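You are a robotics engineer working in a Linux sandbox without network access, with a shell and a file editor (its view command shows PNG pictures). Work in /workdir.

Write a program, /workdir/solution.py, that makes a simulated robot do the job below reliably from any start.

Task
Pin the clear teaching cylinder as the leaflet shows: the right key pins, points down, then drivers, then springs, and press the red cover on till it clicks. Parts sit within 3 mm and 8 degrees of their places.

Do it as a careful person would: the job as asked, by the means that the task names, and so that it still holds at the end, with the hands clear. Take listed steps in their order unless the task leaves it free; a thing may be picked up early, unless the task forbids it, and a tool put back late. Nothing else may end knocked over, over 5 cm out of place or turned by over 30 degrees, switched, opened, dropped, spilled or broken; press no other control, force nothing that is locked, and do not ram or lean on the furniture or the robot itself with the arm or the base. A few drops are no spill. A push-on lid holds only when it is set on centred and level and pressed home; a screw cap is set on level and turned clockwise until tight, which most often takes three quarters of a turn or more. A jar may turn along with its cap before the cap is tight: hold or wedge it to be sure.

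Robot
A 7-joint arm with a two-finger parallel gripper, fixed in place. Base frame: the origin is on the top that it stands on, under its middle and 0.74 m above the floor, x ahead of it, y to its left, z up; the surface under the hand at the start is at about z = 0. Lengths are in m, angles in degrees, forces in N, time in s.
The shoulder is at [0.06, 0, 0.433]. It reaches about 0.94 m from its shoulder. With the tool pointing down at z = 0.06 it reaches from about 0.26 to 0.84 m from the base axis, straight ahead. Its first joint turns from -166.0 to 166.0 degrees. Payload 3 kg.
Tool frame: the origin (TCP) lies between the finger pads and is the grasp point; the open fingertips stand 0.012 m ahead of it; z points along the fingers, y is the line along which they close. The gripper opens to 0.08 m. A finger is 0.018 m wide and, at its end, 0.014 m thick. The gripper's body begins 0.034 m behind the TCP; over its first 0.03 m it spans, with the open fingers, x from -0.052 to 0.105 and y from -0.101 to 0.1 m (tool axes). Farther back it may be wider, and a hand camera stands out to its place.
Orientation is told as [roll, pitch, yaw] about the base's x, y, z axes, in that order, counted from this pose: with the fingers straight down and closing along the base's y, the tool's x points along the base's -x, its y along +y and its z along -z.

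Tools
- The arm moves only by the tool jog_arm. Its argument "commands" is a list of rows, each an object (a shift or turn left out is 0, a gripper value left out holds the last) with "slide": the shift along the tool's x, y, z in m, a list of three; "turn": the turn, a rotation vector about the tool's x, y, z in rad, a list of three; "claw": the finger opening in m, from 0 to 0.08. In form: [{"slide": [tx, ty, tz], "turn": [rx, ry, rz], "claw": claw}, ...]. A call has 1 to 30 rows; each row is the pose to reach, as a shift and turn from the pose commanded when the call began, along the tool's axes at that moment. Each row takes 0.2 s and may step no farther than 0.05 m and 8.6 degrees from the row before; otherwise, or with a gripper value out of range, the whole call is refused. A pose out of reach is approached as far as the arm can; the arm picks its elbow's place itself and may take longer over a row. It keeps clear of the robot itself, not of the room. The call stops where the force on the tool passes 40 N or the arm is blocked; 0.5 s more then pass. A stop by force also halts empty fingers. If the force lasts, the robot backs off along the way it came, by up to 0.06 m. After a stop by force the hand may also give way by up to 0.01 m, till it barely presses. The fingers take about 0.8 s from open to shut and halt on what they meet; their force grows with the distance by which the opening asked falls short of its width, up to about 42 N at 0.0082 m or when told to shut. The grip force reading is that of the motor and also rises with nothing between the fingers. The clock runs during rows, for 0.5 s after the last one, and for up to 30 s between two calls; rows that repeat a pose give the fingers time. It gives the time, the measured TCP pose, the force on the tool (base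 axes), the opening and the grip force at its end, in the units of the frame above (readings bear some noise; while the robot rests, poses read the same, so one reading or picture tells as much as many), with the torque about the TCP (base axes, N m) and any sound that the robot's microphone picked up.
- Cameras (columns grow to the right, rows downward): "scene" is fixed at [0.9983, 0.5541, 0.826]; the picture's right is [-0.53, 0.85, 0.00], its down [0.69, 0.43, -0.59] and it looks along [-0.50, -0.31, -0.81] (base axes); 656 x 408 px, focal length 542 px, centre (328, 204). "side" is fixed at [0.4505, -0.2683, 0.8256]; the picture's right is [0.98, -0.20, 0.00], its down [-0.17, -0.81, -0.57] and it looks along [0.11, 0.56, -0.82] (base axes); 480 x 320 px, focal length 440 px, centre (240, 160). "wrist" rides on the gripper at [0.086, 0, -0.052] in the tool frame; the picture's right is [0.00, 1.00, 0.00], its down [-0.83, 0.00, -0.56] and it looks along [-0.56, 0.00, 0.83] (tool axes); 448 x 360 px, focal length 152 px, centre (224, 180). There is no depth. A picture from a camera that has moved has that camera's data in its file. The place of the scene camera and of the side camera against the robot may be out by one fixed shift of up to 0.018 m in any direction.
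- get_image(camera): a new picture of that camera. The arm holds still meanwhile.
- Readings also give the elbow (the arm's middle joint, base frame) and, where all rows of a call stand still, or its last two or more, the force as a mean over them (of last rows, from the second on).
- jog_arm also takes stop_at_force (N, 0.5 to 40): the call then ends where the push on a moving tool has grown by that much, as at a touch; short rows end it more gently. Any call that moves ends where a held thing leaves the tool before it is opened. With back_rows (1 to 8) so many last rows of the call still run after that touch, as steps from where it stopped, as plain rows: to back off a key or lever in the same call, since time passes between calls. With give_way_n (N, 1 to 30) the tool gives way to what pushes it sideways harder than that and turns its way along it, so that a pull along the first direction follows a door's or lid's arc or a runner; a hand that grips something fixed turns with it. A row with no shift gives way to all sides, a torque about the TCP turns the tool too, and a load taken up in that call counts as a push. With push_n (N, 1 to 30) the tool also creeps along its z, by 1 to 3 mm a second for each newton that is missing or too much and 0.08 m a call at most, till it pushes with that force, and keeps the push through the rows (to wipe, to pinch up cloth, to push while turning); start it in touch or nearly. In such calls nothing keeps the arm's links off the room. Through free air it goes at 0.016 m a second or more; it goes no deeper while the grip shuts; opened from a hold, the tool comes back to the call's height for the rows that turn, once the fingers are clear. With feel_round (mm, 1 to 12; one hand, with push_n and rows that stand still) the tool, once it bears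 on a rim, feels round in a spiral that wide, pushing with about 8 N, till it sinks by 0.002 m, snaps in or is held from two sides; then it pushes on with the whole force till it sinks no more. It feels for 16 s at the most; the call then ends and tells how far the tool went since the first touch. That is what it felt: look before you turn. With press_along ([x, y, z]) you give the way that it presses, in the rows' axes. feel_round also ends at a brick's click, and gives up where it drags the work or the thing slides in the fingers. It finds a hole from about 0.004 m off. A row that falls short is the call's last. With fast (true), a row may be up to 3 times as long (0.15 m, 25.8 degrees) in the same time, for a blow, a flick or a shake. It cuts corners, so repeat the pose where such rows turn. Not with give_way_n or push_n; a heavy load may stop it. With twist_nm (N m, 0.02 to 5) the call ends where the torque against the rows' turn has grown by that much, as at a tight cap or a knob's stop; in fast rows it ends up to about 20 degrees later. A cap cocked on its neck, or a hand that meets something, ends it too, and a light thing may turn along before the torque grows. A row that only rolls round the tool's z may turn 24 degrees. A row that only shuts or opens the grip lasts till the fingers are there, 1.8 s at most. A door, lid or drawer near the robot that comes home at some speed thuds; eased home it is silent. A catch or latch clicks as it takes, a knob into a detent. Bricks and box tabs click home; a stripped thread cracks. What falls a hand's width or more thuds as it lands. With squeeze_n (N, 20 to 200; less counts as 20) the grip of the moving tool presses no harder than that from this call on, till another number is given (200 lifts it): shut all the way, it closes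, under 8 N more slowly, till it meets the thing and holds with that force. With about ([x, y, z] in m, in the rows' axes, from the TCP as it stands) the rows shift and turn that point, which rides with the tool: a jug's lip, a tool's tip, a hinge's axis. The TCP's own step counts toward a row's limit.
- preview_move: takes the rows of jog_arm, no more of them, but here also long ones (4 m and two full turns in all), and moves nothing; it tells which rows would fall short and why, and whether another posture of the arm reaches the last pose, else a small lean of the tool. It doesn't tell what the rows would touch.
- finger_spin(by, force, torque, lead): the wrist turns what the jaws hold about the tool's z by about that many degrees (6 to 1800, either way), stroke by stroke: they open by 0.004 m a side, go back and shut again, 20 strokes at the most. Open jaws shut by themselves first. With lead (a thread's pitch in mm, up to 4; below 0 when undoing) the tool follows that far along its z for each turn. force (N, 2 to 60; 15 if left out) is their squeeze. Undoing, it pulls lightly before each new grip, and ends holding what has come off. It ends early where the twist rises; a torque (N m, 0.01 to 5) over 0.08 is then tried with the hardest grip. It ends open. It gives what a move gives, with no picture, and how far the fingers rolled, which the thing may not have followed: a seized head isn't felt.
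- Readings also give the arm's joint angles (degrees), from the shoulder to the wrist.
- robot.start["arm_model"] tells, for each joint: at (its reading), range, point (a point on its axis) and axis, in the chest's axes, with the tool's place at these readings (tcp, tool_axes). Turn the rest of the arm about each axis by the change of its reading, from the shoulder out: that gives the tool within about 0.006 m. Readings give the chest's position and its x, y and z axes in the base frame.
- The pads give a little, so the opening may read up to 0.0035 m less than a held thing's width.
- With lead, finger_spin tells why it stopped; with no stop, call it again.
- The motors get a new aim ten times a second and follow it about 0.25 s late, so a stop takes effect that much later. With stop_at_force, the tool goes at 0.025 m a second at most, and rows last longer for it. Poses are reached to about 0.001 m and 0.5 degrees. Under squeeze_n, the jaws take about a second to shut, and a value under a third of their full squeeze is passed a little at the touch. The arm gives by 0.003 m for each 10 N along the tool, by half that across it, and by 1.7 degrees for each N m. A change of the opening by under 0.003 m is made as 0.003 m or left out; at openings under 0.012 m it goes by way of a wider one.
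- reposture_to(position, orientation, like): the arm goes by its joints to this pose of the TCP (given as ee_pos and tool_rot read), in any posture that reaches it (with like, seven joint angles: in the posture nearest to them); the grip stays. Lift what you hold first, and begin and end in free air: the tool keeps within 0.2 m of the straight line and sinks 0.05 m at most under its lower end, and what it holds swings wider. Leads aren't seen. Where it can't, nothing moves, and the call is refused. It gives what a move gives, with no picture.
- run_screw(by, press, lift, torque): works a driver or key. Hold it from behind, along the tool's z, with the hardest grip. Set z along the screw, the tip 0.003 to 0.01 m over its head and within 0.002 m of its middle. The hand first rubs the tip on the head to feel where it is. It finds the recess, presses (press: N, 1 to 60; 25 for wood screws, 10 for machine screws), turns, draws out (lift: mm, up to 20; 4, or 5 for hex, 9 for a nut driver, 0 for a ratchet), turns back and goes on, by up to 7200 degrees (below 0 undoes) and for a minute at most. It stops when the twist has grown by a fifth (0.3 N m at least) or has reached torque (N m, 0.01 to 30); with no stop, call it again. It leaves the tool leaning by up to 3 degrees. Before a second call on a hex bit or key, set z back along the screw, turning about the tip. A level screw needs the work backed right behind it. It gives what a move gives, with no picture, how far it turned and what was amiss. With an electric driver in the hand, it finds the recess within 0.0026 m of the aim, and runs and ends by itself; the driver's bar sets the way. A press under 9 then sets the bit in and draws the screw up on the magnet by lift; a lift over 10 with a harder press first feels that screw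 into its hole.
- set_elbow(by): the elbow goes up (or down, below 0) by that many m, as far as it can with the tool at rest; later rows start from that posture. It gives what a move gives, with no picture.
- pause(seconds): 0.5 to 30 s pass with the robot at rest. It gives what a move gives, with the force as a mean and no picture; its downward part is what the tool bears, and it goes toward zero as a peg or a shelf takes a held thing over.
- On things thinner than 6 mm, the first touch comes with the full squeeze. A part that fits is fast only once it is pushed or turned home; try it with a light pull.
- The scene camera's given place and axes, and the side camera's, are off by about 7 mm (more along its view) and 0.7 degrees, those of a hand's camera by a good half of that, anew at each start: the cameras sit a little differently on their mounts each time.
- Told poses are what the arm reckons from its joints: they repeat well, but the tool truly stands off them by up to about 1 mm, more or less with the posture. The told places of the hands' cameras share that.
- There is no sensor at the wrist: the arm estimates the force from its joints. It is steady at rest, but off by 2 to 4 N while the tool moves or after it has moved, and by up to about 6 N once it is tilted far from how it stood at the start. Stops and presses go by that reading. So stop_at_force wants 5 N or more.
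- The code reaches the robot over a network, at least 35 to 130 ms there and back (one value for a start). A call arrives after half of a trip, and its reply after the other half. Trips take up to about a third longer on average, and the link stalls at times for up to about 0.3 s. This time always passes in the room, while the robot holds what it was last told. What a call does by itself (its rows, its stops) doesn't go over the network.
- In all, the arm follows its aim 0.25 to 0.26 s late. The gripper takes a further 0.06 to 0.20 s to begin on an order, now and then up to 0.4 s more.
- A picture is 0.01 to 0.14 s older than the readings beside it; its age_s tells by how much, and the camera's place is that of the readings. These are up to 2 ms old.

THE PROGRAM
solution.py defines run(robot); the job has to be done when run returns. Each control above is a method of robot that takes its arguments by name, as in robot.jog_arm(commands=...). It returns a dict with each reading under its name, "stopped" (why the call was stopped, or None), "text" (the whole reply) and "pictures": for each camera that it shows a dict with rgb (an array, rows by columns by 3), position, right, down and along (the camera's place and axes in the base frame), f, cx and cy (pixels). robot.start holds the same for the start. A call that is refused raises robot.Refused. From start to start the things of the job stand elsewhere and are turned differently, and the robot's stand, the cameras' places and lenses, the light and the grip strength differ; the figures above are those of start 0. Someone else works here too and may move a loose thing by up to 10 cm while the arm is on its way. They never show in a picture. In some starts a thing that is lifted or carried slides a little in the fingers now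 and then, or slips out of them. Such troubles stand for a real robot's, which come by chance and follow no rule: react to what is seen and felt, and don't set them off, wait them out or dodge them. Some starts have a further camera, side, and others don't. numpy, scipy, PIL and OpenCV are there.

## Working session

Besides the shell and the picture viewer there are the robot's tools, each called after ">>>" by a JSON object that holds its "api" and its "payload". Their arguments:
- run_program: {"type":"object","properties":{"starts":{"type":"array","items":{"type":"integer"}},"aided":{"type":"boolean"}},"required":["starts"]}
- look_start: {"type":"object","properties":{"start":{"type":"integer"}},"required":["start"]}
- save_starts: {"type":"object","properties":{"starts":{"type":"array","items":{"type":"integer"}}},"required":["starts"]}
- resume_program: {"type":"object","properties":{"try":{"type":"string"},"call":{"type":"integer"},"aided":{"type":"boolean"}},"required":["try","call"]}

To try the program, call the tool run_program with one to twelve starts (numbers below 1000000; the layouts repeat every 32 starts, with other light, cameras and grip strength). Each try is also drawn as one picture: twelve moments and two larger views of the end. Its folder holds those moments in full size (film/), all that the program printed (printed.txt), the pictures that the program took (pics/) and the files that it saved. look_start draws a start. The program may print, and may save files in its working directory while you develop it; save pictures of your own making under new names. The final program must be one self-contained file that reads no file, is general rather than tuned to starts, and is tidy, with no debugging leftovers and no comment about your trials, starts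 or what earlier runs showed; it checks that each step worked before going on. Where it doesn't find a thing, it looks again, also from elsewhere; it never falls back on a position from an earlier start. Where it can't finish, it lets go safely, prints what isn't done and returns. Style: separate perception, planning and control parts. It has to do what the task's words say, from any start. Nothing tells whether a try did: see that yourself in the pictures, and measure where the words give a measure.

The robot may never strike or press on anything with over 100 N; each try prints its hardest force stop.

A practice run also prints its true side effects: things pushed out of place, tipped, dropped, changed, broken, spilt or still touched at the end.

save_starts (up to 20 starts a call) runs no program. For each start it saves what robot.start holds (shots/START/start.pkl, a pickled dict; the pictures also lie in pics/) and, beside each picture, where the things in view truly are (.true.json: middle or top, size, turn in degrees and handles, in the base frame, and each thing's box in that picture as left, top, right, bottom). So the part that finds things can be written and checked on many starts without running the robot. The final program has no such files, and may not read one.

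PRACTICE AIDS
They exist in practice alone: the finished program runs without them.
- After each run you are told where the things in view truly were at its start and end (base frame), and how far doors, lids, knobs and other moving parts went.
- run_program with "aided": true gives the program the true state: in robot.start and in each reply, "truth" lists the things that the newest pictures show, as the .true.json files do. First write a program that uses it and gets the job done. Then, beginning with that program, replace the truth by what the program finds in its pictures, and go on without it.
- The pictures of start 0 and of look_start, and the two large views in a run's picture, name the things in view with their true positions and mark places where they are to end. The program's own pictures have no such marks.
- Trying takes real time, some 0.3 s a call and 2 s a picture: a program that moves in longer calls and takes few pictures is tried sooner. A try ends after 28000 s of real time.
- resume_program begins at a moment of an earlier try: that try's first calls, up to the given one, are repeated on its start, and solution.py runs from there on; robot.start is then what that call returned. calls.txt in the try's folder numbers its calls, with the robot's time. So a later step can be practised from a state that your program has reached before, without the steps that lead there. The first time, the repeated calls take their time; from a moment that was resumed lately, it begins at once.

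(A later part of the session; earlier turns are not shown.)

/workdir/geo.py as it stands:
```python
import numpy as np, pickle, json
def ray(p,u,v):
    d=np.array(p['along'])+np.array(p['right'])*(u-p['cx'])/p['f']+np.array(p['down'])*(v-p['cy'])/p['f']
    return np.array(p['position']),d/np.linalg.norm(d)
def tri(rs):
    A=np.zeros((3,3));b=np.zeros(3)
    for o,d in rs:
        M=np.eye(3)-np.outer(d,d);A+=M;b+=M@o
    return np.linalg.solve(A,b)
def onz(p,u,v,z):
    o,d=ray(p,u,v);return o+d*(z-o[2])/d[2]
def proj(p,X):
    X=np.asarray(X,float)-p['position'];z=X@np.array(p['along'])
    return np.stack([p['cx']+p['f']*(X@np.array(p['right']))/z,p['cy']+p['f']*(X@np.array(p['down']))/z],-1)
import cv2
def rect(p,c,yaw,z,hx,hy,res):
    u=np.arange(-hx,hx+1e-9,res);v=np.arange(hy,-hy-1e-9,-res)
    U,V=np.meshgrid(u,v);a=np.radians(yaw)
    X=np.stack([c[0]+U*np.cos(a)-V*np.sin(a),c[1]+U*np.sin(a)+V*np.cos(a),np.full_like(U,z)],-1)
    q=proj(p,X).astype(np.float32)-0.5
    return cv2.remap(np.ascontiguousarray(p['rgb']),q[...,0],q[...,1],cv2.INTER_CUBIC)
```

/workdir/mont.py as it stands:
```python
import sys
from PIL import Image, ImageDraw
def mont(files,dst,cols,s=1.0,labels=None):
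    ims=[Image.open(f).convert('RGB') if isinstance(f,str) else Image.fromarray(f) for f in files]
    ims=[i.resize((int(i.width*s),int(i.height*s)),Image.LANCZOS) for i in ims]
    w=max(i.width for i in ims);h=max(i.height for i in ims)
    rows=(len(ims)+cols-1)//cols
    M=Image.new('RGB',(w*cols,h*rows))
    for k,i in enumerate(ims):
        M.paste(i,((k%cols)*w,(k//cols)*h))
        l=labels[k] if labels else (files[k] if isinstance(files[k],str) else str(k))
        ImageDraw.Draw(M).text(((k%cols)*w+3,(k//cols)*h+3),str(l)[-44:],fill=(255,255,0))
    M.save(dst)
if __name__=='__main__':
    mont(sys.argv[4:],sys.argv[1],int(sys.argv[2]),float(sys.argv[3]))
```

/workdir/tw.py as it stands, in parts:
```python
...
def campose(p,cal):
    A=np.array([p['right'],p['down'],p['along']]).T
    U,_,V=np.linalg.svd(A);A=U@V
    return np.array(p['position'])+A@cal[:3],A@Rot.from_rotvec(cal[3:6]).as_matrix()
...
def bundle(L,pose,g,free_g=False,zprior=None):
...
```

View /workdir/v/a.png

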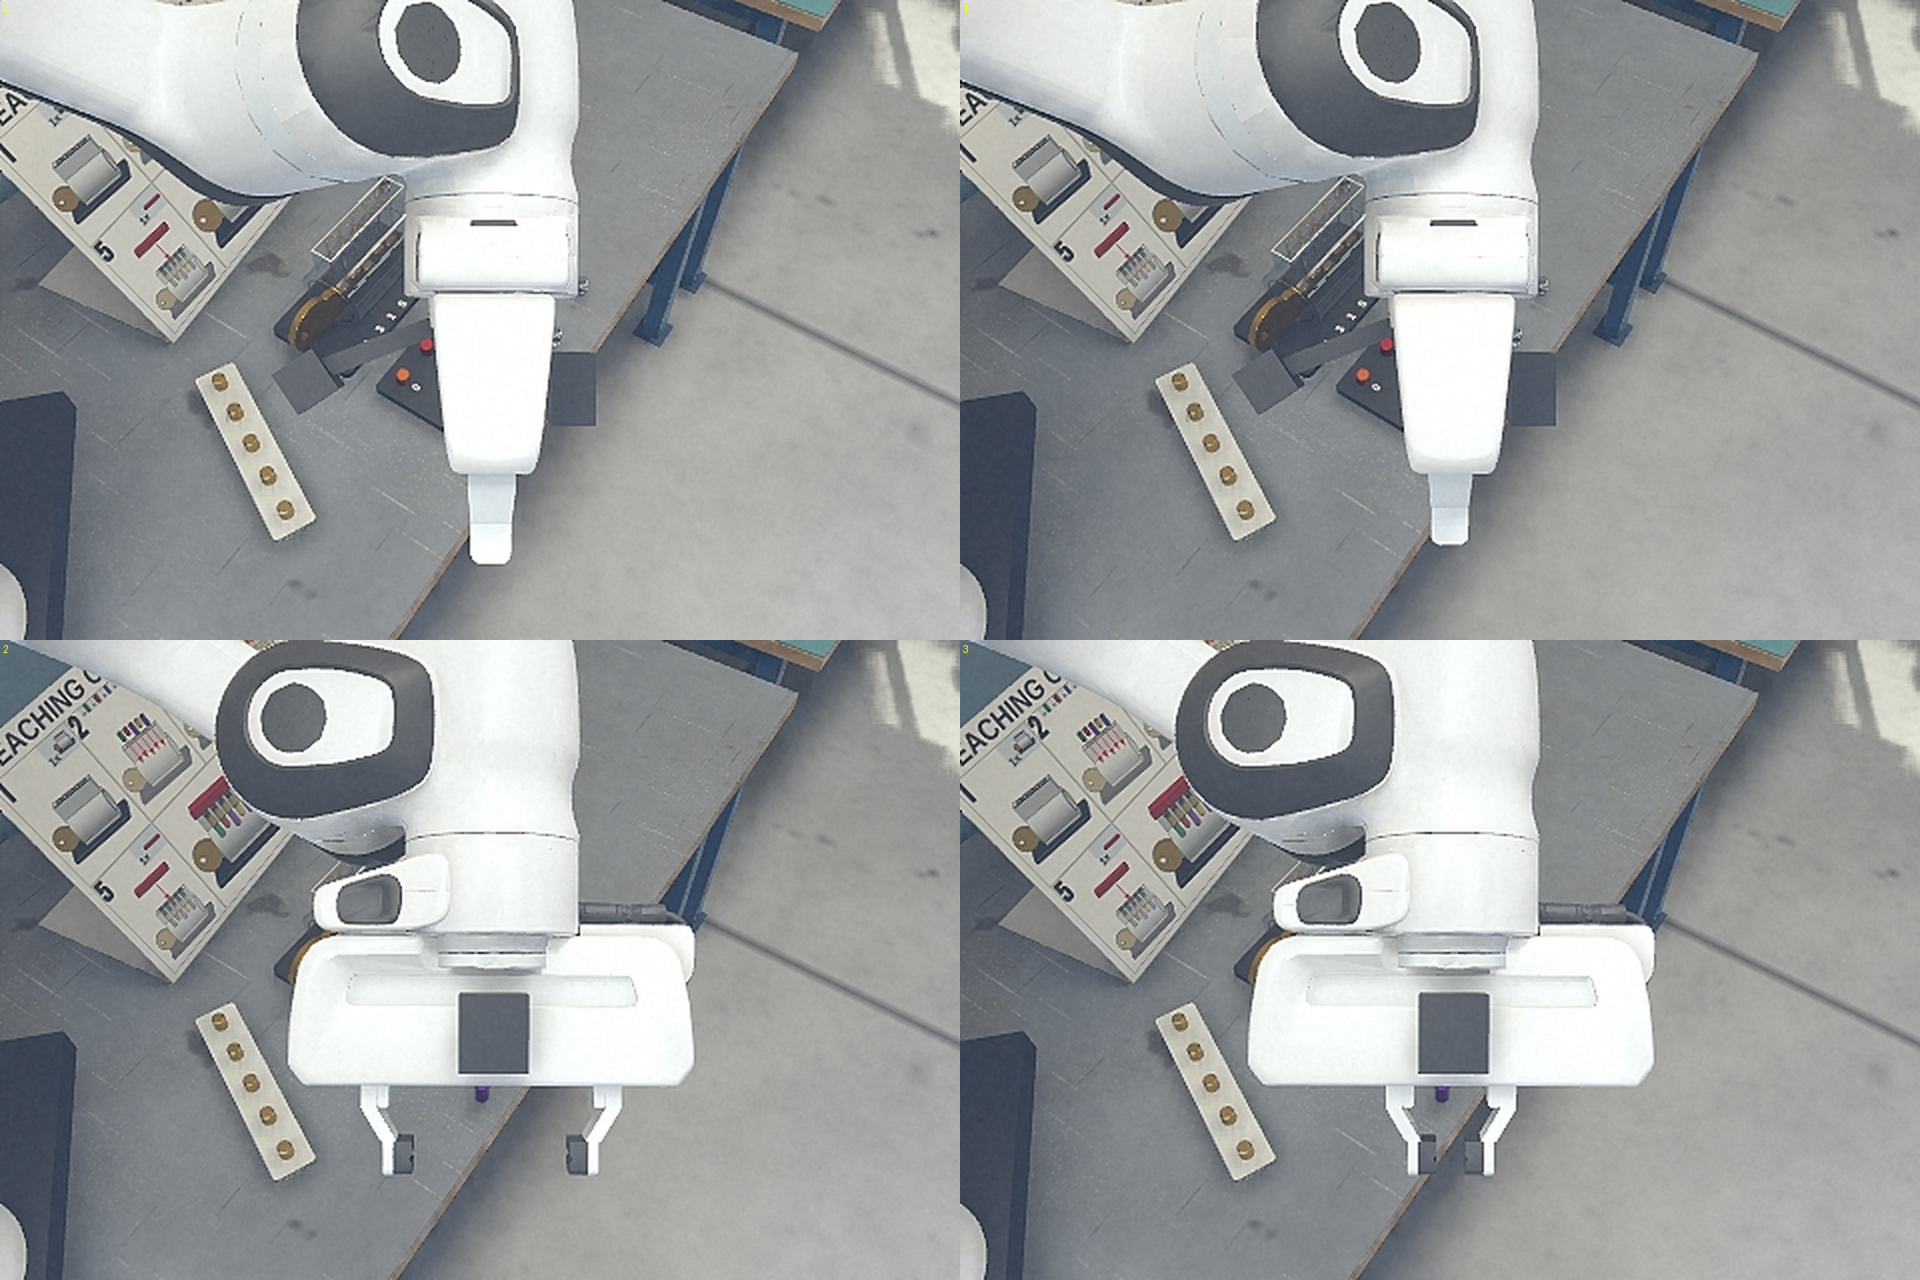

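View /workdir/v/b.png

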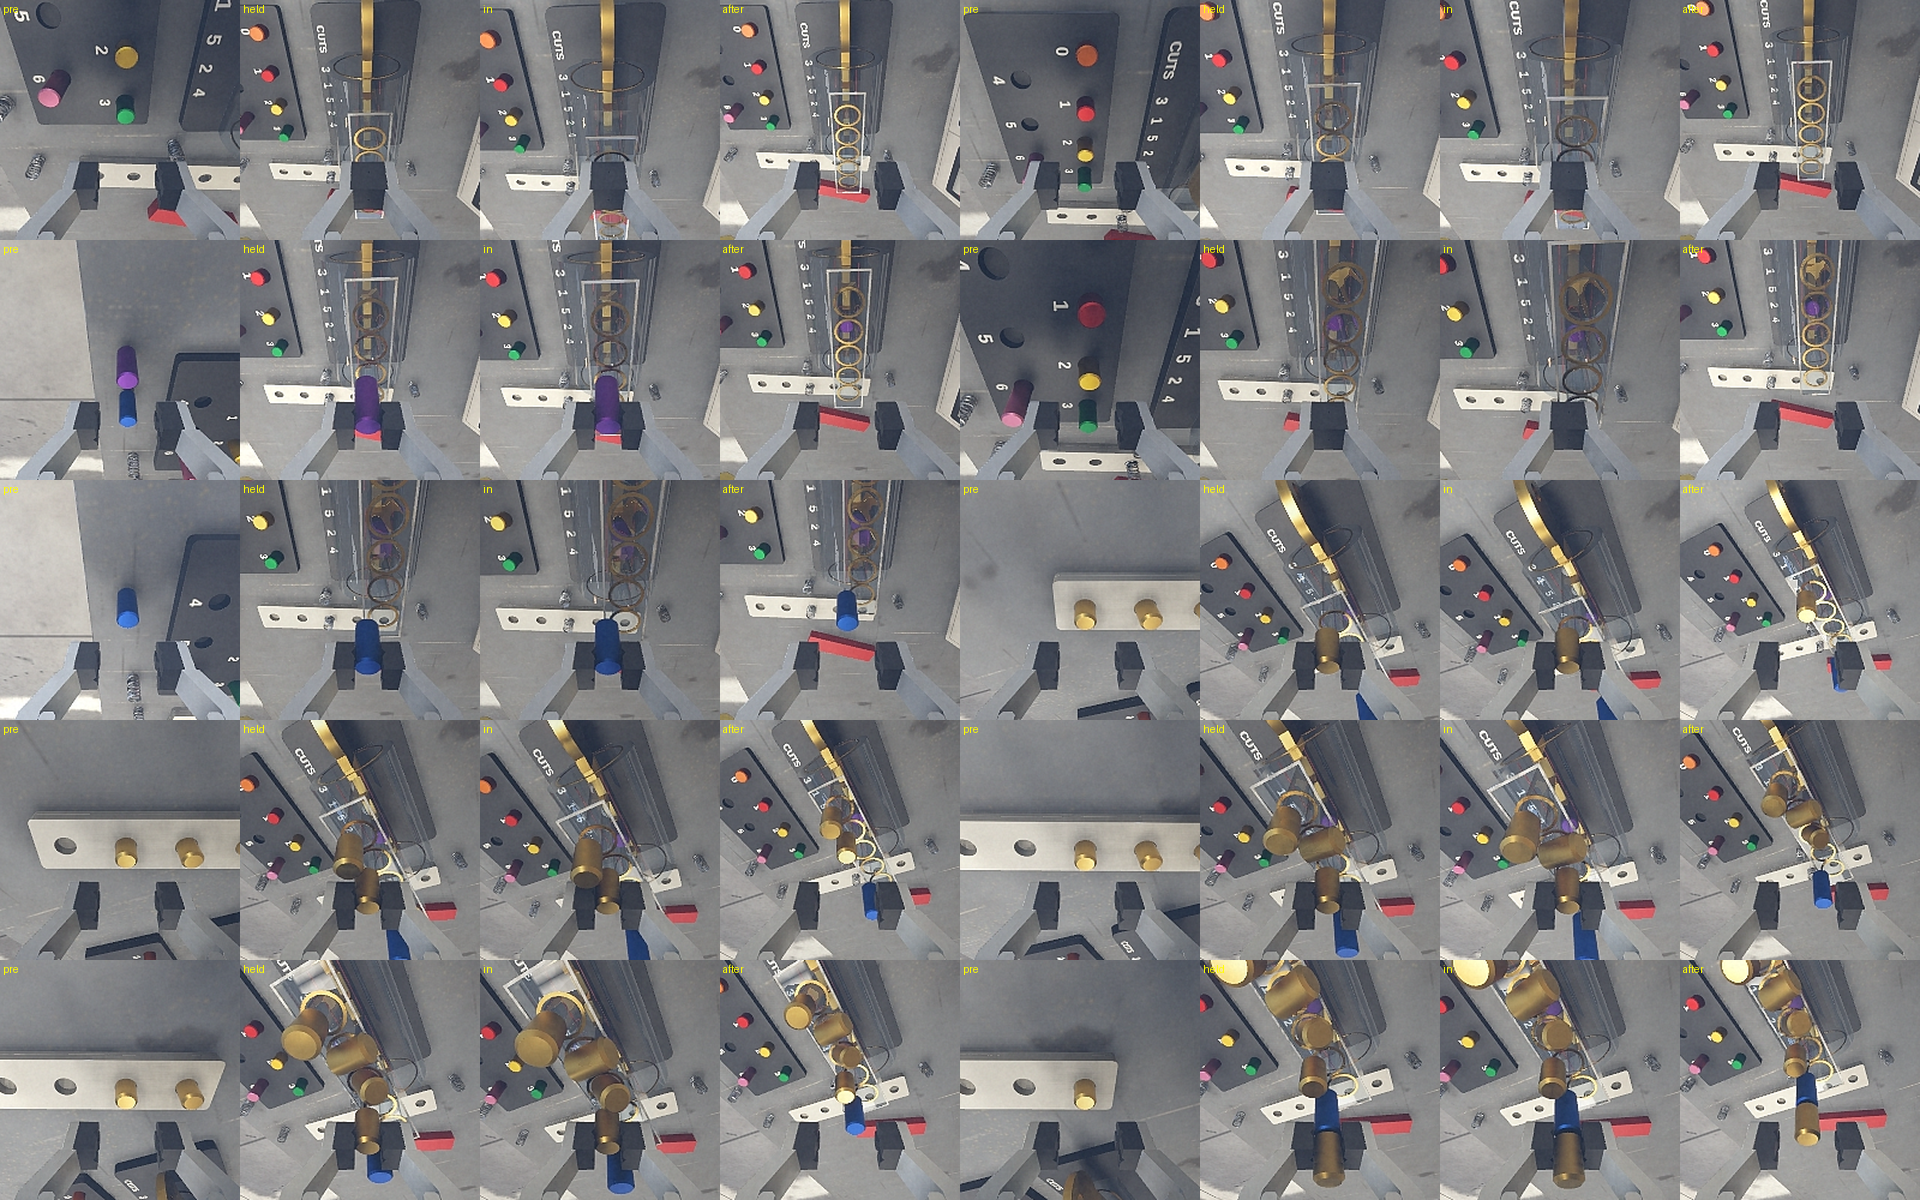

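```bash
cd /workdir; python3 - <<'E'
from tw import *
from mont import mont
L=pickle.load(open('runs/005_start0/log.pkl','rb'))
cal=np.array([-.0045,.002,.003,0,0.002,-.003])
x=bundle(L[:10],np.array([.444,.353,.128,np.radians(45)]),[.1225,.025,.021,.0093,0,0],False,0.128)
cal=x[4:10]
def fix(p):
    o,A=campose(p,cal);q=dict(p);q.update(position=o,right=A[:,0],down=A[:,1],along=A[:,2]);return q
L=[fix(p) for p in L[:10]];pickle.dump((L,x),open('v/cal5.pkl','wb'))
ims=[]
for i in(0,4):
    im=rect(L[i],x[:2]+np.array([1,-1])*0.04/2**.5,np.degrees(x[3]),0.010,0.24,0.2,0.0005).copy()
    for k in range(0,961,40): im[::4,k]=(0,255,0) if k==480 else 200
    for k in range(0,801,40): im[k,::4]=(0,255,0) if k==320 else 200
    ims.append(im)
mont(ims,'v/a.png',2)
# vertical plane through the axis
ims=[]
for i in(4,5,6):
    p=L[i];U,Z=np.meshgrid(np.arange(-.16,.1,.0004),np.arange(.14,-.001,-.0004));a=x[3]
    X=np.stack([x[0]+U*np.cos(a),x[1]+U*np.sin(a),Z],-1);q=proj(p,X).astype(np.float32)-.5
    im=cv2.remap(np.ascontiguousarray(p['rgb']),q[...,0],q[...,1],cv2.INTER_CUBIC)
    im[::4,::50]=220;im[::50,::4]=220;ims.append(im)
mont(ims,'v/b.png',3)
E
```

```text
single [0.44088222 0.35485609 0.12868957] 45.097690324694206 208 0.12919138019807602
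single [0.44074366 0.35492658 0.12867823] 45.13326821642318 172 0.0780070596813685
single [0.44127972 0.35518553 0.12976143] 45.02628668496071 127 0.07475665836034089
single [0.44171249 0.35099065 0.12829236] 45.069409375506496 210 0.08293262767059636
single [0.44498471 0.34897071 0.12888052] 44.90045335568051 216 0.0652094784526761
single [0.44479499 0.34942551 0.12987646] 44.97960128093248 176 0.05423102211731022
single [0.44546473 0.34857036 0.12786332] 44.863449042225795 209 0.11097197142521295
single [0.44921186 0.35019254 0.12874446] 44.96255001327563 207 0.06529978393412955
single [0.44257225 0.35839205 0.12879795] 45.02324711018466 208 0.10425619105402696
single [0.44668467 0.35917451 0.12900084] 45.04972084605586 213 0.10174324588668159
pose [0.44595367 0.35408685 0.12788781] 45.13012894465173 cal [-4.24607299  2.11713419  2.58212957] [-0.0085722   0.03188032 -0.1122569 ] g [ 1.22500061e+02  2.50000442e+01  2.09995671e+01  9.29931908e+00
  8.15624856e-05 -1.36683362e-04] res 0.16570995205640085
```

View /workdir/v/a.png

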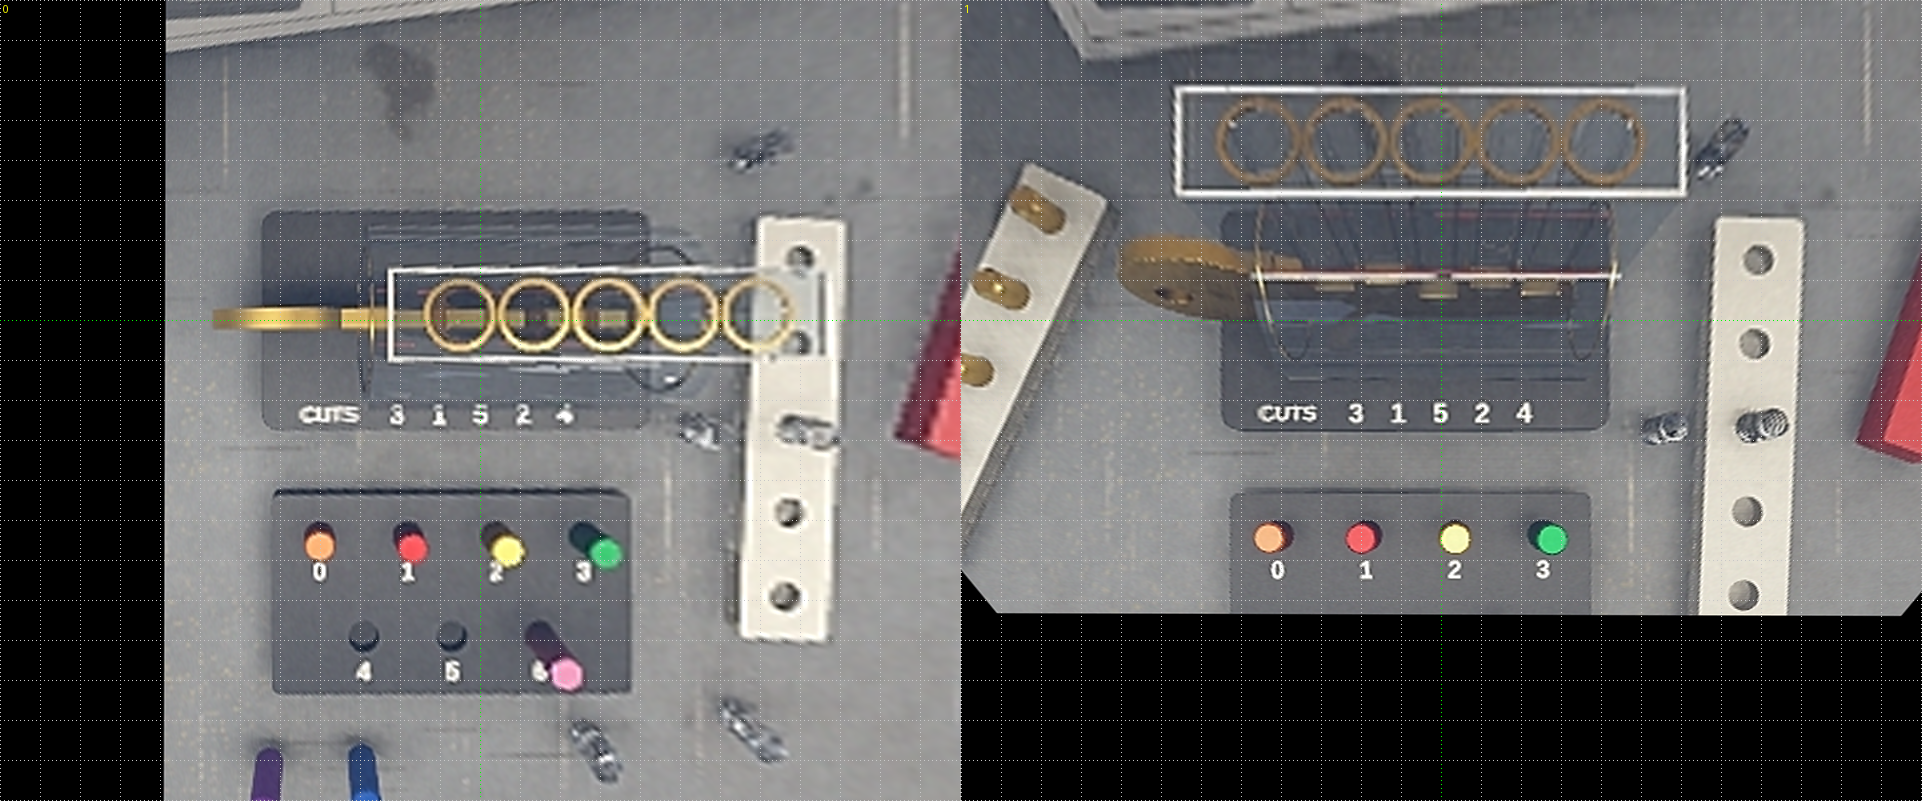

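View /workdir/v/b.png

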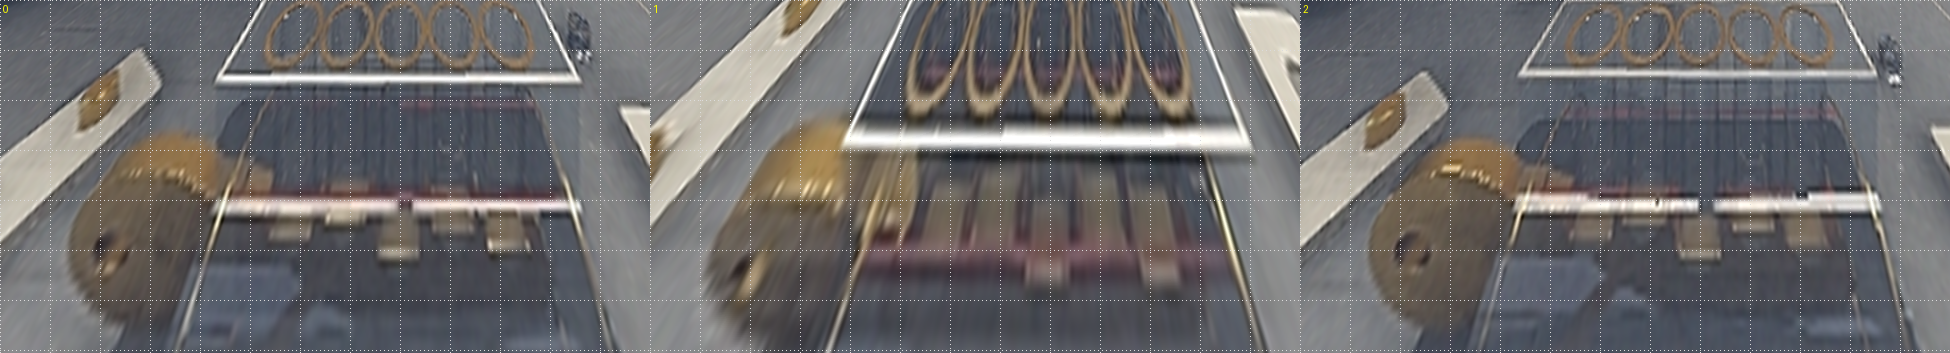

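```bash
cd /workdir; mkdir -p src; cat > src/a_head.py <<'E'
"""Pin a clear teaching cylinder: key pins, drivers, springs, then the cover.

The file has four parts: the shapes of the things, perception, planning and
control.  Lengths are in metres, angles in radians unless a name says otherwise.
"""
import itertools
from dataclasses import dataclass, field, replace

import cv2
import numpy as np
from scipy import ndimage
from scipy.optimize import least_squares, minimize
from scipy.spatial.transform import Rotation

# =============================================================================
# Shapes of the things
# =============================================================================

# The cylinder's frame: x runs from the key's bow along the row of chambers.
TOP_Z = 0.128                        # the face with the chambers' mouths
SHEAR_Z = 0.081                      # where the right key pins end
PITCH = 0.021
OUTLINE = np.array([0.1225, 0.025])  # the white line round that face
RING_RADIUS = 0.0093                 # the brass ring round each mouth
PLATE_SIZE, PLATE_X = np.array([0.194, 0.109]), -0.012
BOW_CENTRE, BOW_RADIUS = np.array([-0.099, 0.0, 0.049]), 0.033
BOARD_Z = 0.010                      # height of the plate, the tray and the strips

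TRAY_SIZE = np.array([0.180, 0.102])
STRIP_SIZE = np.array([0.211, 0.044])
SOCKET_Z = 0.004                     # floor of the sockets in the tray and the strips
COVER_SIZE = np.array([0.131, 0.033, 0.016])

RADIUS = 0.007                       # of all pins and springs
LENGTH = {"orange": 0.019, "red": 0.022, "yellow": 0.025, "green": 0.028, "blue": 0.031,
          "purple": 0.034, "pink": 0.037, "driver": 0.022, "spring": 0.024}
KEY_PINS = ("green", "red", "purple", "yellow", "blue")  # the leaflet's order, from the bow

UP = np.array([0.0, 0.0, 1.0])


def unit(v):
    return v / np.linalg.norm(v, axis=-1, keepdims=True)


def turn(axis, angle):
    """Rotation matrix about a named axis."""
    return Rotation.from_euler(axis, angle).as_matrix()


def heading(yaw):
    return np.array([np.cos(yaw), np.sin(yaw), 0.0])


def wrap(angle, period=2 * np.pi):
    return (angle + period / 2) % period - period / 2


@dataclass
class Flat:
    """The place of a thing that rests level."""
    x: float
    y: float
    yaw: float

    @property
    def axes(self):
        return turn("z", self.yaw)

    def at(self, local):
        """Base frame places of points given in the thing's frame."""
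        return np.asarray(local, float) @ self.axes.T + [self.x, self.y, 0.0]

    def local(self, points):
        return (np.asarray(points, float) - [self.x, self.y, 0.0]) @ self.axes

    def reversed(self):
        return Flat(self.x, self.y, wrap(self.yaw + np.pi))


E
cat > src/b_view.py <<'E'
# =============================================================================
# Perception
# =============================================================================

class View:
    """A picture with its camera.  `mount` corrects the told place and axes."""

    def __init__(self, picture, mount=None, hidden=None):
        self.rgb = np.ascontiguousarray(picture["rgb"], dtype=np.float32)
        u, _, vt = np.linalg.svd(np.array([picture[k] for k in ("right", "down", "along")]).T)
        self.told = np.array(picture["position"], float), u @ vt
        self.f = picture["f"]
        self.centre = np.array([picture["cx"], picture["cy"]]) - 0.5
        self.free = np.ones(self.rgb.shape[:2], np.float32)
        if hidden is not None:
            self.free[hidden] = 0.0
        self.set_mount(np.zeros(6) if mount is None else mount)

    def set_mount(self, mount):
        origin, axes = self.told
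        self.origin = origin + axes @ mount[:3]
        self.axes = axes @ Rotation.from_rotvec(mount[3:]).as_matrix()

    def project(self, points):
        local = (np.asarray(points) - self.origin) @ self.axes
        return local[..., :2] / np.maximum(local[..., 2:], 1e-4) * self.f + self.centre

    def rays(self, pixels):
        xy = (np.asarray(pixels, float) - self.centre) / self.f
        return np.concatenate([xy, np.ones_like(xy[..., :1])], -1) @ self.axes.T

    def on_level(self, pixels, z):
        rays = self.rays(pixels)
        return self.origin + rays * (z - self.origin[2]) / np.minimum(rays[..., 2:], -1e-3)

    def scale(self, point):
        """Pixels for each metre at a point."""
        return self.f / max((point - self.origin) @ self.axes[:, 2], 1e-3)

    def sample(self, image, points):
        """The values of a picture-sized array where the points appear; zero outside."""
        pixels = np.clip(self.project(points), -10, 1e4).astype(np.float32)
        grid = pixels if pixels.ndim == 3 else pixels.reshape(1, -1, 2)
        values = cv2.remap(image, grid[..., 0], grid[..., 1], cv2.INTER_LINEAR)
        return values.reshape(pixels.shape[:-1] + image.shape[2:])

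    def sees(self, points):
        return self.sample(self.free, points) > 0.99

    @property
    def white(self):
        return self.rgb.min(2)

    @property
    def grey(self):
        return self.rgb.mean(2)

    @property
    def brass(self):
        return self.rgb @ np.array([0.7, 0.3, -1.0], np.float32)


def blur(image, sigma):
    return cv2.GaussianBlur(image, (0, 0), sigma)


class Chart:
    """A square patch of a level plane, on which pictures are laid out as seen from above."""

    def __init__(self, centre, half, cell):
        self.cell = cell
        self.corner = np.asarray(centre[:2]) - half
        steps = np.arange(int(2 * half / cell) + 1) * cell
        self.x, self.y = np.meshgrid(self.corner[0] + steps, self.corner[1] + steps)

    def points(self, z):
        return np.stack([self.x, self.y, np.full_like(self.x, z)], -1)

    def lay_out(self, view, image, z):
        return view.sample(image, self.points(z))

    def mean_over(self, chart, local, yaw):
        """At each cell, the chart's mean over a pattern of points turned by yaw."""
        cells = np.round((local @ turn("z", yaw).T)[:, :2] / self.cell).astype(int)
        reach = np.abs(cells).max()
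        kernel = np.zeros((2 * reach + 1, 2 * reach + 1), np.float32)
        np.add.at(kernel, (cells[:, 1] + reach, cells[:, 0] + reach), 1.0 / len(cells))
        return cv2.filter2D(chart, -1, kernel, borderType=cv2.BORDER_CONSTANT)

    def best_places(self, score_at, yaws, count, apart):
        """The best (score, place) pairs, no two of them nearer than `apart`."""
        best = np.full(self.x.shape, -np.inf, np.float32)
        best_yaw = np.zeros_like(best)
        for yaw in yaws:
            score = score_at(yaw)
            best_yaw[score > best] = yaw
            best = np.maximum(best, score)
        places = []
        for _ in range(count):
            i = np.unravel_index(best.argmax(), best.shape)
            places.append((float(best[i]), Flat(self.x[i], self.y[i], float(best_yaw[i]))))
            best[np.hypot(self.x - self.x[i], self.y - self.y[i]) < apart] = -np.inf
        return places


def rectangle_rim(size, spacing, corner=0.002):
    """Points along a rectangle's sides, and the outward normals there."""
    points, normals = [], []
    for axis, sign in itertools.product((0, 1), (-1, 1)):
        reach = size[1 - axis] / 2 - corner
        for along in np.linspace(-reach, reach, max(3, int(2 * reach / spacing))):
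            point, normal = np.zeros(3), np.zeros(3)
            point[axis], point[1 - axis], normal[axis] = sign * size[axis] / 2, along, sign
            points.append(point)
            normals.append(normal)
    return np.array(points), np.array(normals)


def ridge_offsets(profiles, step, width, reach):
    """Offset and strength of the brightest line that crosses each profile."""
    sigma = width / step
    return peak_offsets(-ndimage.gaussian_filter1d(profiles, sigma, axis=1, order=2) * sigma ** 2,
                        step, reach)


def peak_offsets(response, step, reach):
    """Offset from the middle and height of each row's peak; no height if it has none."""
    middle, span = response.shape[1] // 2, int(round(reach / step))
    index = response[:, middle - span:middle + span + 1].argmax(1) + middle - span
    before, peak, after = (response[np.arange(len(index)), index + k] for k in (-1, 0, 1))
    fine = np.clip(0.5 * (before - after) / np.minimum(before - 2 * peak + after, -1e-6), -1, 1)
    return (index - middle + fine) * step, np.where((peak >= before) & (peak >= after), peak, 0.0)


@dataclass
class Marks:
    """Pixels at which the lines of a model were found, with the lines' normals."""
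    local: np.ndarray
    pixels: np.ndarray
    normals: np.ndarray

    @staticmethod
    def found(view, local, points, normals, tangents, offsets, good):
        along = view.project(points + 1e-4 * tangents) - view.project(points)
        across = unit(np.stack([along[:, 1], -along[:, 0]], 1) + 1e-12)
        pixels = view.project(points + offsets[:, None] * normals)
        return Marks(local[good], pixels[good], across[good])

    def misses(self, view, points):
        return ((view.project(points) - self.pixels) * self.normals).sum(1)


def robust_fit(residuals, start, scale=0.3):
    return least_squares(residuals, start, loss="cauchy", f_scale=scale, x_scale=1e-3, max_nfev=60).x


E
cat > src/c_cyl.py <<'E'
# ---- The cylinder -----------------------------------------------------------

def chamber(index, z=TOP_Z):
    """A point on a chamber's axis, in the cylinder's frame."""
    return np.array([(index - 2) * PITCH, 0.0, z])


def top_pattern():
    """Points and normals of the white outline and the brass rings, and which are brass."""
    points, normals = rectangle_rim(OUTLINE, 0.0025)
    angles = np.radians(np.r_[np.linspace(28, 152, 12), np.linspace(208, 332, 12)])
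    radial = np.array([heading(a) for a in angles])
    rings = np.concatenate([chamber(k, 0.0) + RING_RADIUS * radial for k in range(5)])
    is_ring = np.arange(len(points) + len(rings)) >= len(points)
    return np.r_[points, rings] + TOP_Z * UP, np.r_[normals, np.tile(radial, (5, 1))], is_ring


TOP_POINTS, TOP_NORMALS, IS_RING = top_pattern()


def search_cylinder(view, centre, half, count=1):
    """Likely places of the cylinder in a patch, each with a score of about 0 to 1."""
    chart = Chart(centre, half, 0.0015)
    lines = []
    for image, full in ((view.white, 20.0), (view.brass, 8.0)):
        laid = chart.lay_out(view, image, TOP_Z)
        ridges = np.clip((blur(laid, 0.6) - blur(laid, 2.0)) / full, -1, 1)
        lines.append(ridges * (chart.lay_out(view, view.free, TOP_Z) > 0.99))
    rings = TOP_POINTS[IS_RING]
    sides = [TOP_POINTS[~IS_RING & (sign * TOP_POINTS[:, 1] > 0)] for sign in (-1, 1)]

    def score_at(yaw):
        terms = [chart.mean_over(lines[0], side, yaw) for side in sides]
        terms.append(chart.mean_over(lines[1], rings, yaw))
        return np.cbrt(np.prod(np.maximum(terms, 0), 0))

    places = chart.best_places(score_at, np.radians(np.arange(0, 180, 2.0)), count, 0.06)
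    return [(score, bow_first(view, place)) for score, place in places]


def bow_first(view, place):
    """Of the two ways round, the one that has the key's bow where it is seen."""
    angles = np.linspace(0, np.pi, 15)
    arc = np.stack([np.cos(angles), 0 * angles, np.sin(angles)], 1)
    bow = np.concatenate([BOW_CENTRE + share * BOW_RADIUS * arc for share in (0.5, 0.7, 0.9)])
    brass = view.brass - np.median(view.brass)
    return max((place, place.reversed()), key=lambda p: np.median(view.sample(brass, p.at(bow))))


E
cat > dev.py <<'E'
import glob,os,pickle,json,sys,types
src=''.join(open(f).read() for f in sorted(glob.glob('/workdir/src/*.py')))
exec(compile(src,'/workdir/v/all.py','exec'))
open('/workdir/v/all.py','w').write(src)
from mont import mont
np.set_printoptions(precision=4,suppress=True,linewidth=160)
STARTS=[s for s in sorted(map(int,os.listdir('/workdir/shots'))) if os.path.exists(f'/workdir/shots/{s}/start.pkl')]
def shot(s): return pickle.load(open(f'/workdir/shots/{s}/start.pkl','rb'))
def truth(s):
    T={}
    for f in glob.glob(f'/workdir/shots/{s}/pics/*.true.json'):
        for t in json.load(open(f))['things']: T[(t['name'],tuple(t['centre']))]=t
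    return list(T.values())
E
python3 - <<'E'
from dev import *
import time
for s in STARTS:
    d=shot(s);out=[]
    red=[t for t in truth(s) if t['name']=='red key pin'][0]
    for cam in('scene','side'):
        v=View(d['pictures'][cam]);t=time.time()
        c=v.on_level(v.centre,0.05)
        r=search_cylinder(v,c,0.4,2)
        out.append('%.2f/%.2f (%.3f %.3f %4.0f) aim %s red %s'%(r[0][0],r[1][0],r[0][1].x,r[0][1].y,np.degrees(r[0][1].yaw),r[0][1].local(c)[:2].round(2),r[0][1].local(red['centre'])[:2].round(2)))
    print(s,*out,'%.1fs'%(time.time()-t))
E
```

```text
0 0.76/0.38 (0.461 0.360   44) aim [-0.03 -0.12] red [-0.05 -0.1 ] 0.72/0.42 (0.449 0.357   44) aim [ 0.01 -0.15] red [-0.04 -0.11] 3.1s
1 0.70/0.33 (0.565 -0.232    0) aim [-0.08 -0.12] red [-0.04 -0.09] 0.46/0.44 (0.698 -0.045  -12) aim [-0.14 -0.26] red [-0.11 -0.31] 2.9s
2 0.70/0.32 (0.153 0.516   90) aim [-0.12 -0.08] red [-0.04 -0.12] 0.75/0.32 (0.169 0.495   90) aim [-0.06 -0.07] red [-0.02 -0.1 ] 2.9s
3 0.68/0.29 (0.441 0.344   46) aim [-0.05 -0.11] red [-0.02 -0.1 ] 0.36/0.24 (0.431 0.347   46) aim [ 0.06 -0.01] red [-0.02 -0.11] 2.9s
4 0.78/0.38 (0.519 0.283   46) aim [ 0.07 -0.15] red [-0.04 -0.11] 0.54/0.36 (0.523 0.286   46) aim [-0.16 -0.04] red [-0.05 -0.1 ] 2.8s
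5 0.79/0.34 (0.475 0.384   44) aim [ 0.05 -0.09] red [-0.04 -0.09] 0.65/0.40 (0.459 0.389   44) aim [-0.09 -0.14] red [-0.04 -0.11] 2.9s
7 0.69/0.37 (0.451 0.291   44) aim [ 0.07 -0.08] red [-0.06 -0.1 ] 0.49/0.31 (0.451 0.286   46) aim [-0.09 -0.14] red [-0.06 -0.1 ] 2.8s
8 0.80/0.47 (0.511 0.294 -136) aim [-0.09  0.11] red [0.05 0.11] 0.58/0.28 (0.527 0.300   46) aim [-0.18 -0.01] red [-0.07 -0.1 ] 2.8s
9 0.56/0.28 (0.569 -0.114    0) aim [-0.11 -0.12] red [-0.04 -0.11] 0.27/0.19 (0.564 -0.102    0) aim [-0.08 -0.18] red [-0.04 -0.12] 3.0s
10 0.58/0.34 (0.458 0.299   44) aim [ 0.01 -0.06] red [-0.04 -0.11] 0.75/0.30 (0.440 0.289   44) aim [ 0.01 -0.13] red [-0.02 -0.12] 3.0s
11 0.89/0.37 (0.179 0.471   90) aim [ 0.03 -0.03] red [-0.01 -0.09] 0.63/0.33 (0.183 0.470   90) aim [-0.02 -0.07] red [-0.01 -0.08] 3.1s
12 0.83/0.39 (0.403 0.327   44) aim [-0.09 -0.06] red [-0.02 -0.1 ] 0.52/0.31 (0.400 0.328   46) aim [ 0.12 -0.12] red [-0.02 -0.11] 3.0s
13 0.71/0.36 (0.136 0.511   90) aim [ 0.08 -0.1 ] red [-0.02 -0.08] 0.51/0.28 (0.113 0.515   90) aim [-0.09 -0.12] red [-0.02 -0.11] 3.0s
14 0.70/0.34 (0.429 0.285   46) aim [-0.11 -0.15] red [-0.   -0.11] 0.64/0.34 (0.447 0.265   46) aim [ 0.02 -0.02] red [-0.   -0.09] 3.1s
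15 0.50/0.35 (0.533 -0.223    0) aim [-0.19  0.05] red [-0.06 -0.1 ] 0.72/0.36 (0.521 -0.209    0) aim [-0.04 -0.09] red [-0.04 -0.11] 3.1s
16 0.85/0.45 (0.508 0.284   44) aim [ 0.05 -0.01] red [-0.01 -0.1 ] 0.63/0.33 (0.507 0.288   44) aim [-0.03 -0.06] red [-0.01 -0.11] 3.0s
17 0.67/0.38 (0.350 0.483 -134) aim [ 0.13 -0.1 ] red [-0.05 -0.11] 0.60/0.27 (0.335 0.501 -136) aim [-0.02 -0.07] red [-0.05 -0.09] 3.1s
18 0.56/0.36 (0.487 0.246   44) aim [-0.03 -0.13] red [-0.04 -0.1 ] 0.52/0.27 (0.498 0.241   44) aim [ 0.02 -0.12] red [-0.04 -0.09] 3.2s
19 0.84/0.41 (0.445 0.269   46) aim [ 0.08 -0.05] red [-0.04 -0.09] 0.50/0.23 (0.452 0.278   46) aim [-0.11  0.01] red [-0.05 -0.1 ] 3.1s
20 0.55/0.40 (0.517 0.146 -178) aim [ 0.12 -0.02] red [-0.06 -0.12] 0.50/0.26 (0.547 0.149 -180) aim [ 0.04 -0.14] red [-0.02 -0.12] 3.1s
21 0.50/0.29 (0.480 0.382   46) aim [ 0.05 -0.05] red [-0.06 -0.13] 0.65/0.30 (0.496 0.379   46) aim [-0.16  0.  ] red [-0.07 -0.12] 3.2s
38 0.77/0.34 (0.525 -0.129    0) aim [-0.12 -0.04] red [-0.04 -0.08] 0.66/0.33 (0.518 -0.123    0) aim [ 0.09 -0.11] red [-0.04 -0.09] 3.2s
```

```bash
cd /workdir; python3 - <<'E'
from dev import *
data={1:np.array([(672,38),(861,166),(704,343),(571,188)])/1.4,
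 9:(np.array([(1483,32),(1682,133),(1576,303),(1413,183)])-[918,0])/1.4,
 2:(np.array([(1571,-3),(1819,121),(1670,331),(1474,178)])-[918,0])/1.4,
 8:np.array([(52,130),(316,-8),(379,148),(211,323)])/1.4,
 18:np.array([(1180,452),(1308,568),(1172,691),(1093,556)])-[656,408]}
for s,px in data.items():
    v=View(shot(s)['pictures']['scene'])
    def corners(x):
        F=Flat(*x[:3]);w,h,l=x[3:]
        return F.at([[-w/2,h*np.sin(l),h*np.cos(l)],[w/2,h*np.sin(l),h*np.cos(l)],[w/2,0,0],[-w/2,0,0]])
    a,b=v.on_level(px[3],0),v.on_level(px[2],0)
    r=least_squares(lambda x:(v.project(corners(x))-px+.5).ravel(),[*(a+b)[:2]/2,np.arctan2(*(b-a)[1::-1]),.42,.3,.4])
    c=search_cylinder(v,v.on_level(v.centre,0.05),0.4)[0][1]
    print(s,r.x[:2],np.degrees(r.x[2]),r.x[3:5],np.degrees(r.x[5]),np.abs(r.fun).max(),'rel',c.local([*r.x[:2],0]),np.degrees(wrap(r.x[2]-c.yaw)))
# stand: plate corners
v=View(shot(12)['pictures']['scene'])
for px in[(225,1292),(454,1291),(452,1195),(226,1311),(454,1309),(426,1195)]:
    p=(np.array(px)-[0,1142])/1.4;print([v.on_level(p,z) for z in(.06,.08,.1)])
v=View(shot(1)['pictures']['scene'])
for px in[(383,51),(459,116),(611,80),(459,134),(611,95)]:
    p=(np.array(px))/1.4;print([v.on_level(p,z) for z in(.06,.08,.1)])
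E
```

```text
1 [ 0.5072 -0.0486] -10.671418382159116 [0.4202 0.3005] 30.963692137688746 0.22163347885916096 rel [-0.0573  0.1835  0.    ] -10.671418382159121
9 [0.4643 0.0242] -6.137630933538507 [0.4105 0.298 ] 29.77204448035143 0.380228568816932 rel [-0.1043  0.1379  0.    ] -6.137630933538515
2 [-0.0664  0.4509] 83.88820601938316 [0.4238 0.31  ] 29.81560099232636 0.641890394049828 rel [-0.0651  0.2196  0.    ] -6.111796485094998
8 [0.4673 0.4884] 42.26319329990765 [0.4254 0.288 ] 26.90881363492733 7.574373649833291 rel [-0.1035 -0.1706  0.    ] 178.263193213861
18 [0.3539 0.3605] 41.4530497848617 [0.4242 0.2984] 30.829370977089845 0.6964406152585525 rel [-0.0161  0.1746  0.    ] -2.546950301184987
[array([ 0.0699, -0.1399,  0.06  ]), array([ 0.1004, -0.1301,  0.08  ]), array([ 0.1308, -0.1203,  0.1   ])]
[array([0.0783, 0.225 , 0.06  ]), array([0.1085, 0.2243, 0.08  ]), array([0.1387, 0.2236, 0.1   ])]
[array([-0.2476,  0.2298,  0.06  ]), array([-0.208,  0.229,  0.08 ]), array([-0.1684,  0.2281,  0.1   ])]
[array([ 0.1226, -0.1285,  0.06  ]), array([ 0.1515, -0.119 ,  0.08  ]), array([ 0.1804, -0.1095,  0.1   ])]
[array([0.128 , 0.2237, 0.06  ]), array([0.1568, 0.223 , 0.08  ]), array([0.1856, 0.2223, 0.1   ])]
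[array([-0.2492,  0.1804,  0.06  ]), array([-0.2095,  0.181 ,  0.08  ]), array([-0.1698,  0.1815,  0.1   ])]
[array([-0.2946, -0.1004,  0.06  ]), array([-0.2507, -0.1198,  0.08  ]), array([-0.2067, -0.1392,  0.1   ])]
[array([ 0.0613, -0.1066,  0.06  ]), array([ 0.0943, -0.1258,  0.08  ]), array([ 0.1273, -0.145 ,  0.1   ])]
[array([0.0849, 0.2526, 0.06  ]), array([0.1172, 0.2223, 0.08  ]), array([0.1495, 0.1921, 0.1   ])]
[array([ 0.1224, -0.1421,  0.06  ]), array([ 0.1535, -0.1602,  0.08  ]), array([ 0.1847, -0.1783,  0.1   ])]
[array([0.1396, 0.2075, 0.06  ]), array([0.1702, 0.1787, 0.08  ]), array([0.2008, 0.1498, 0.1   ])]
```

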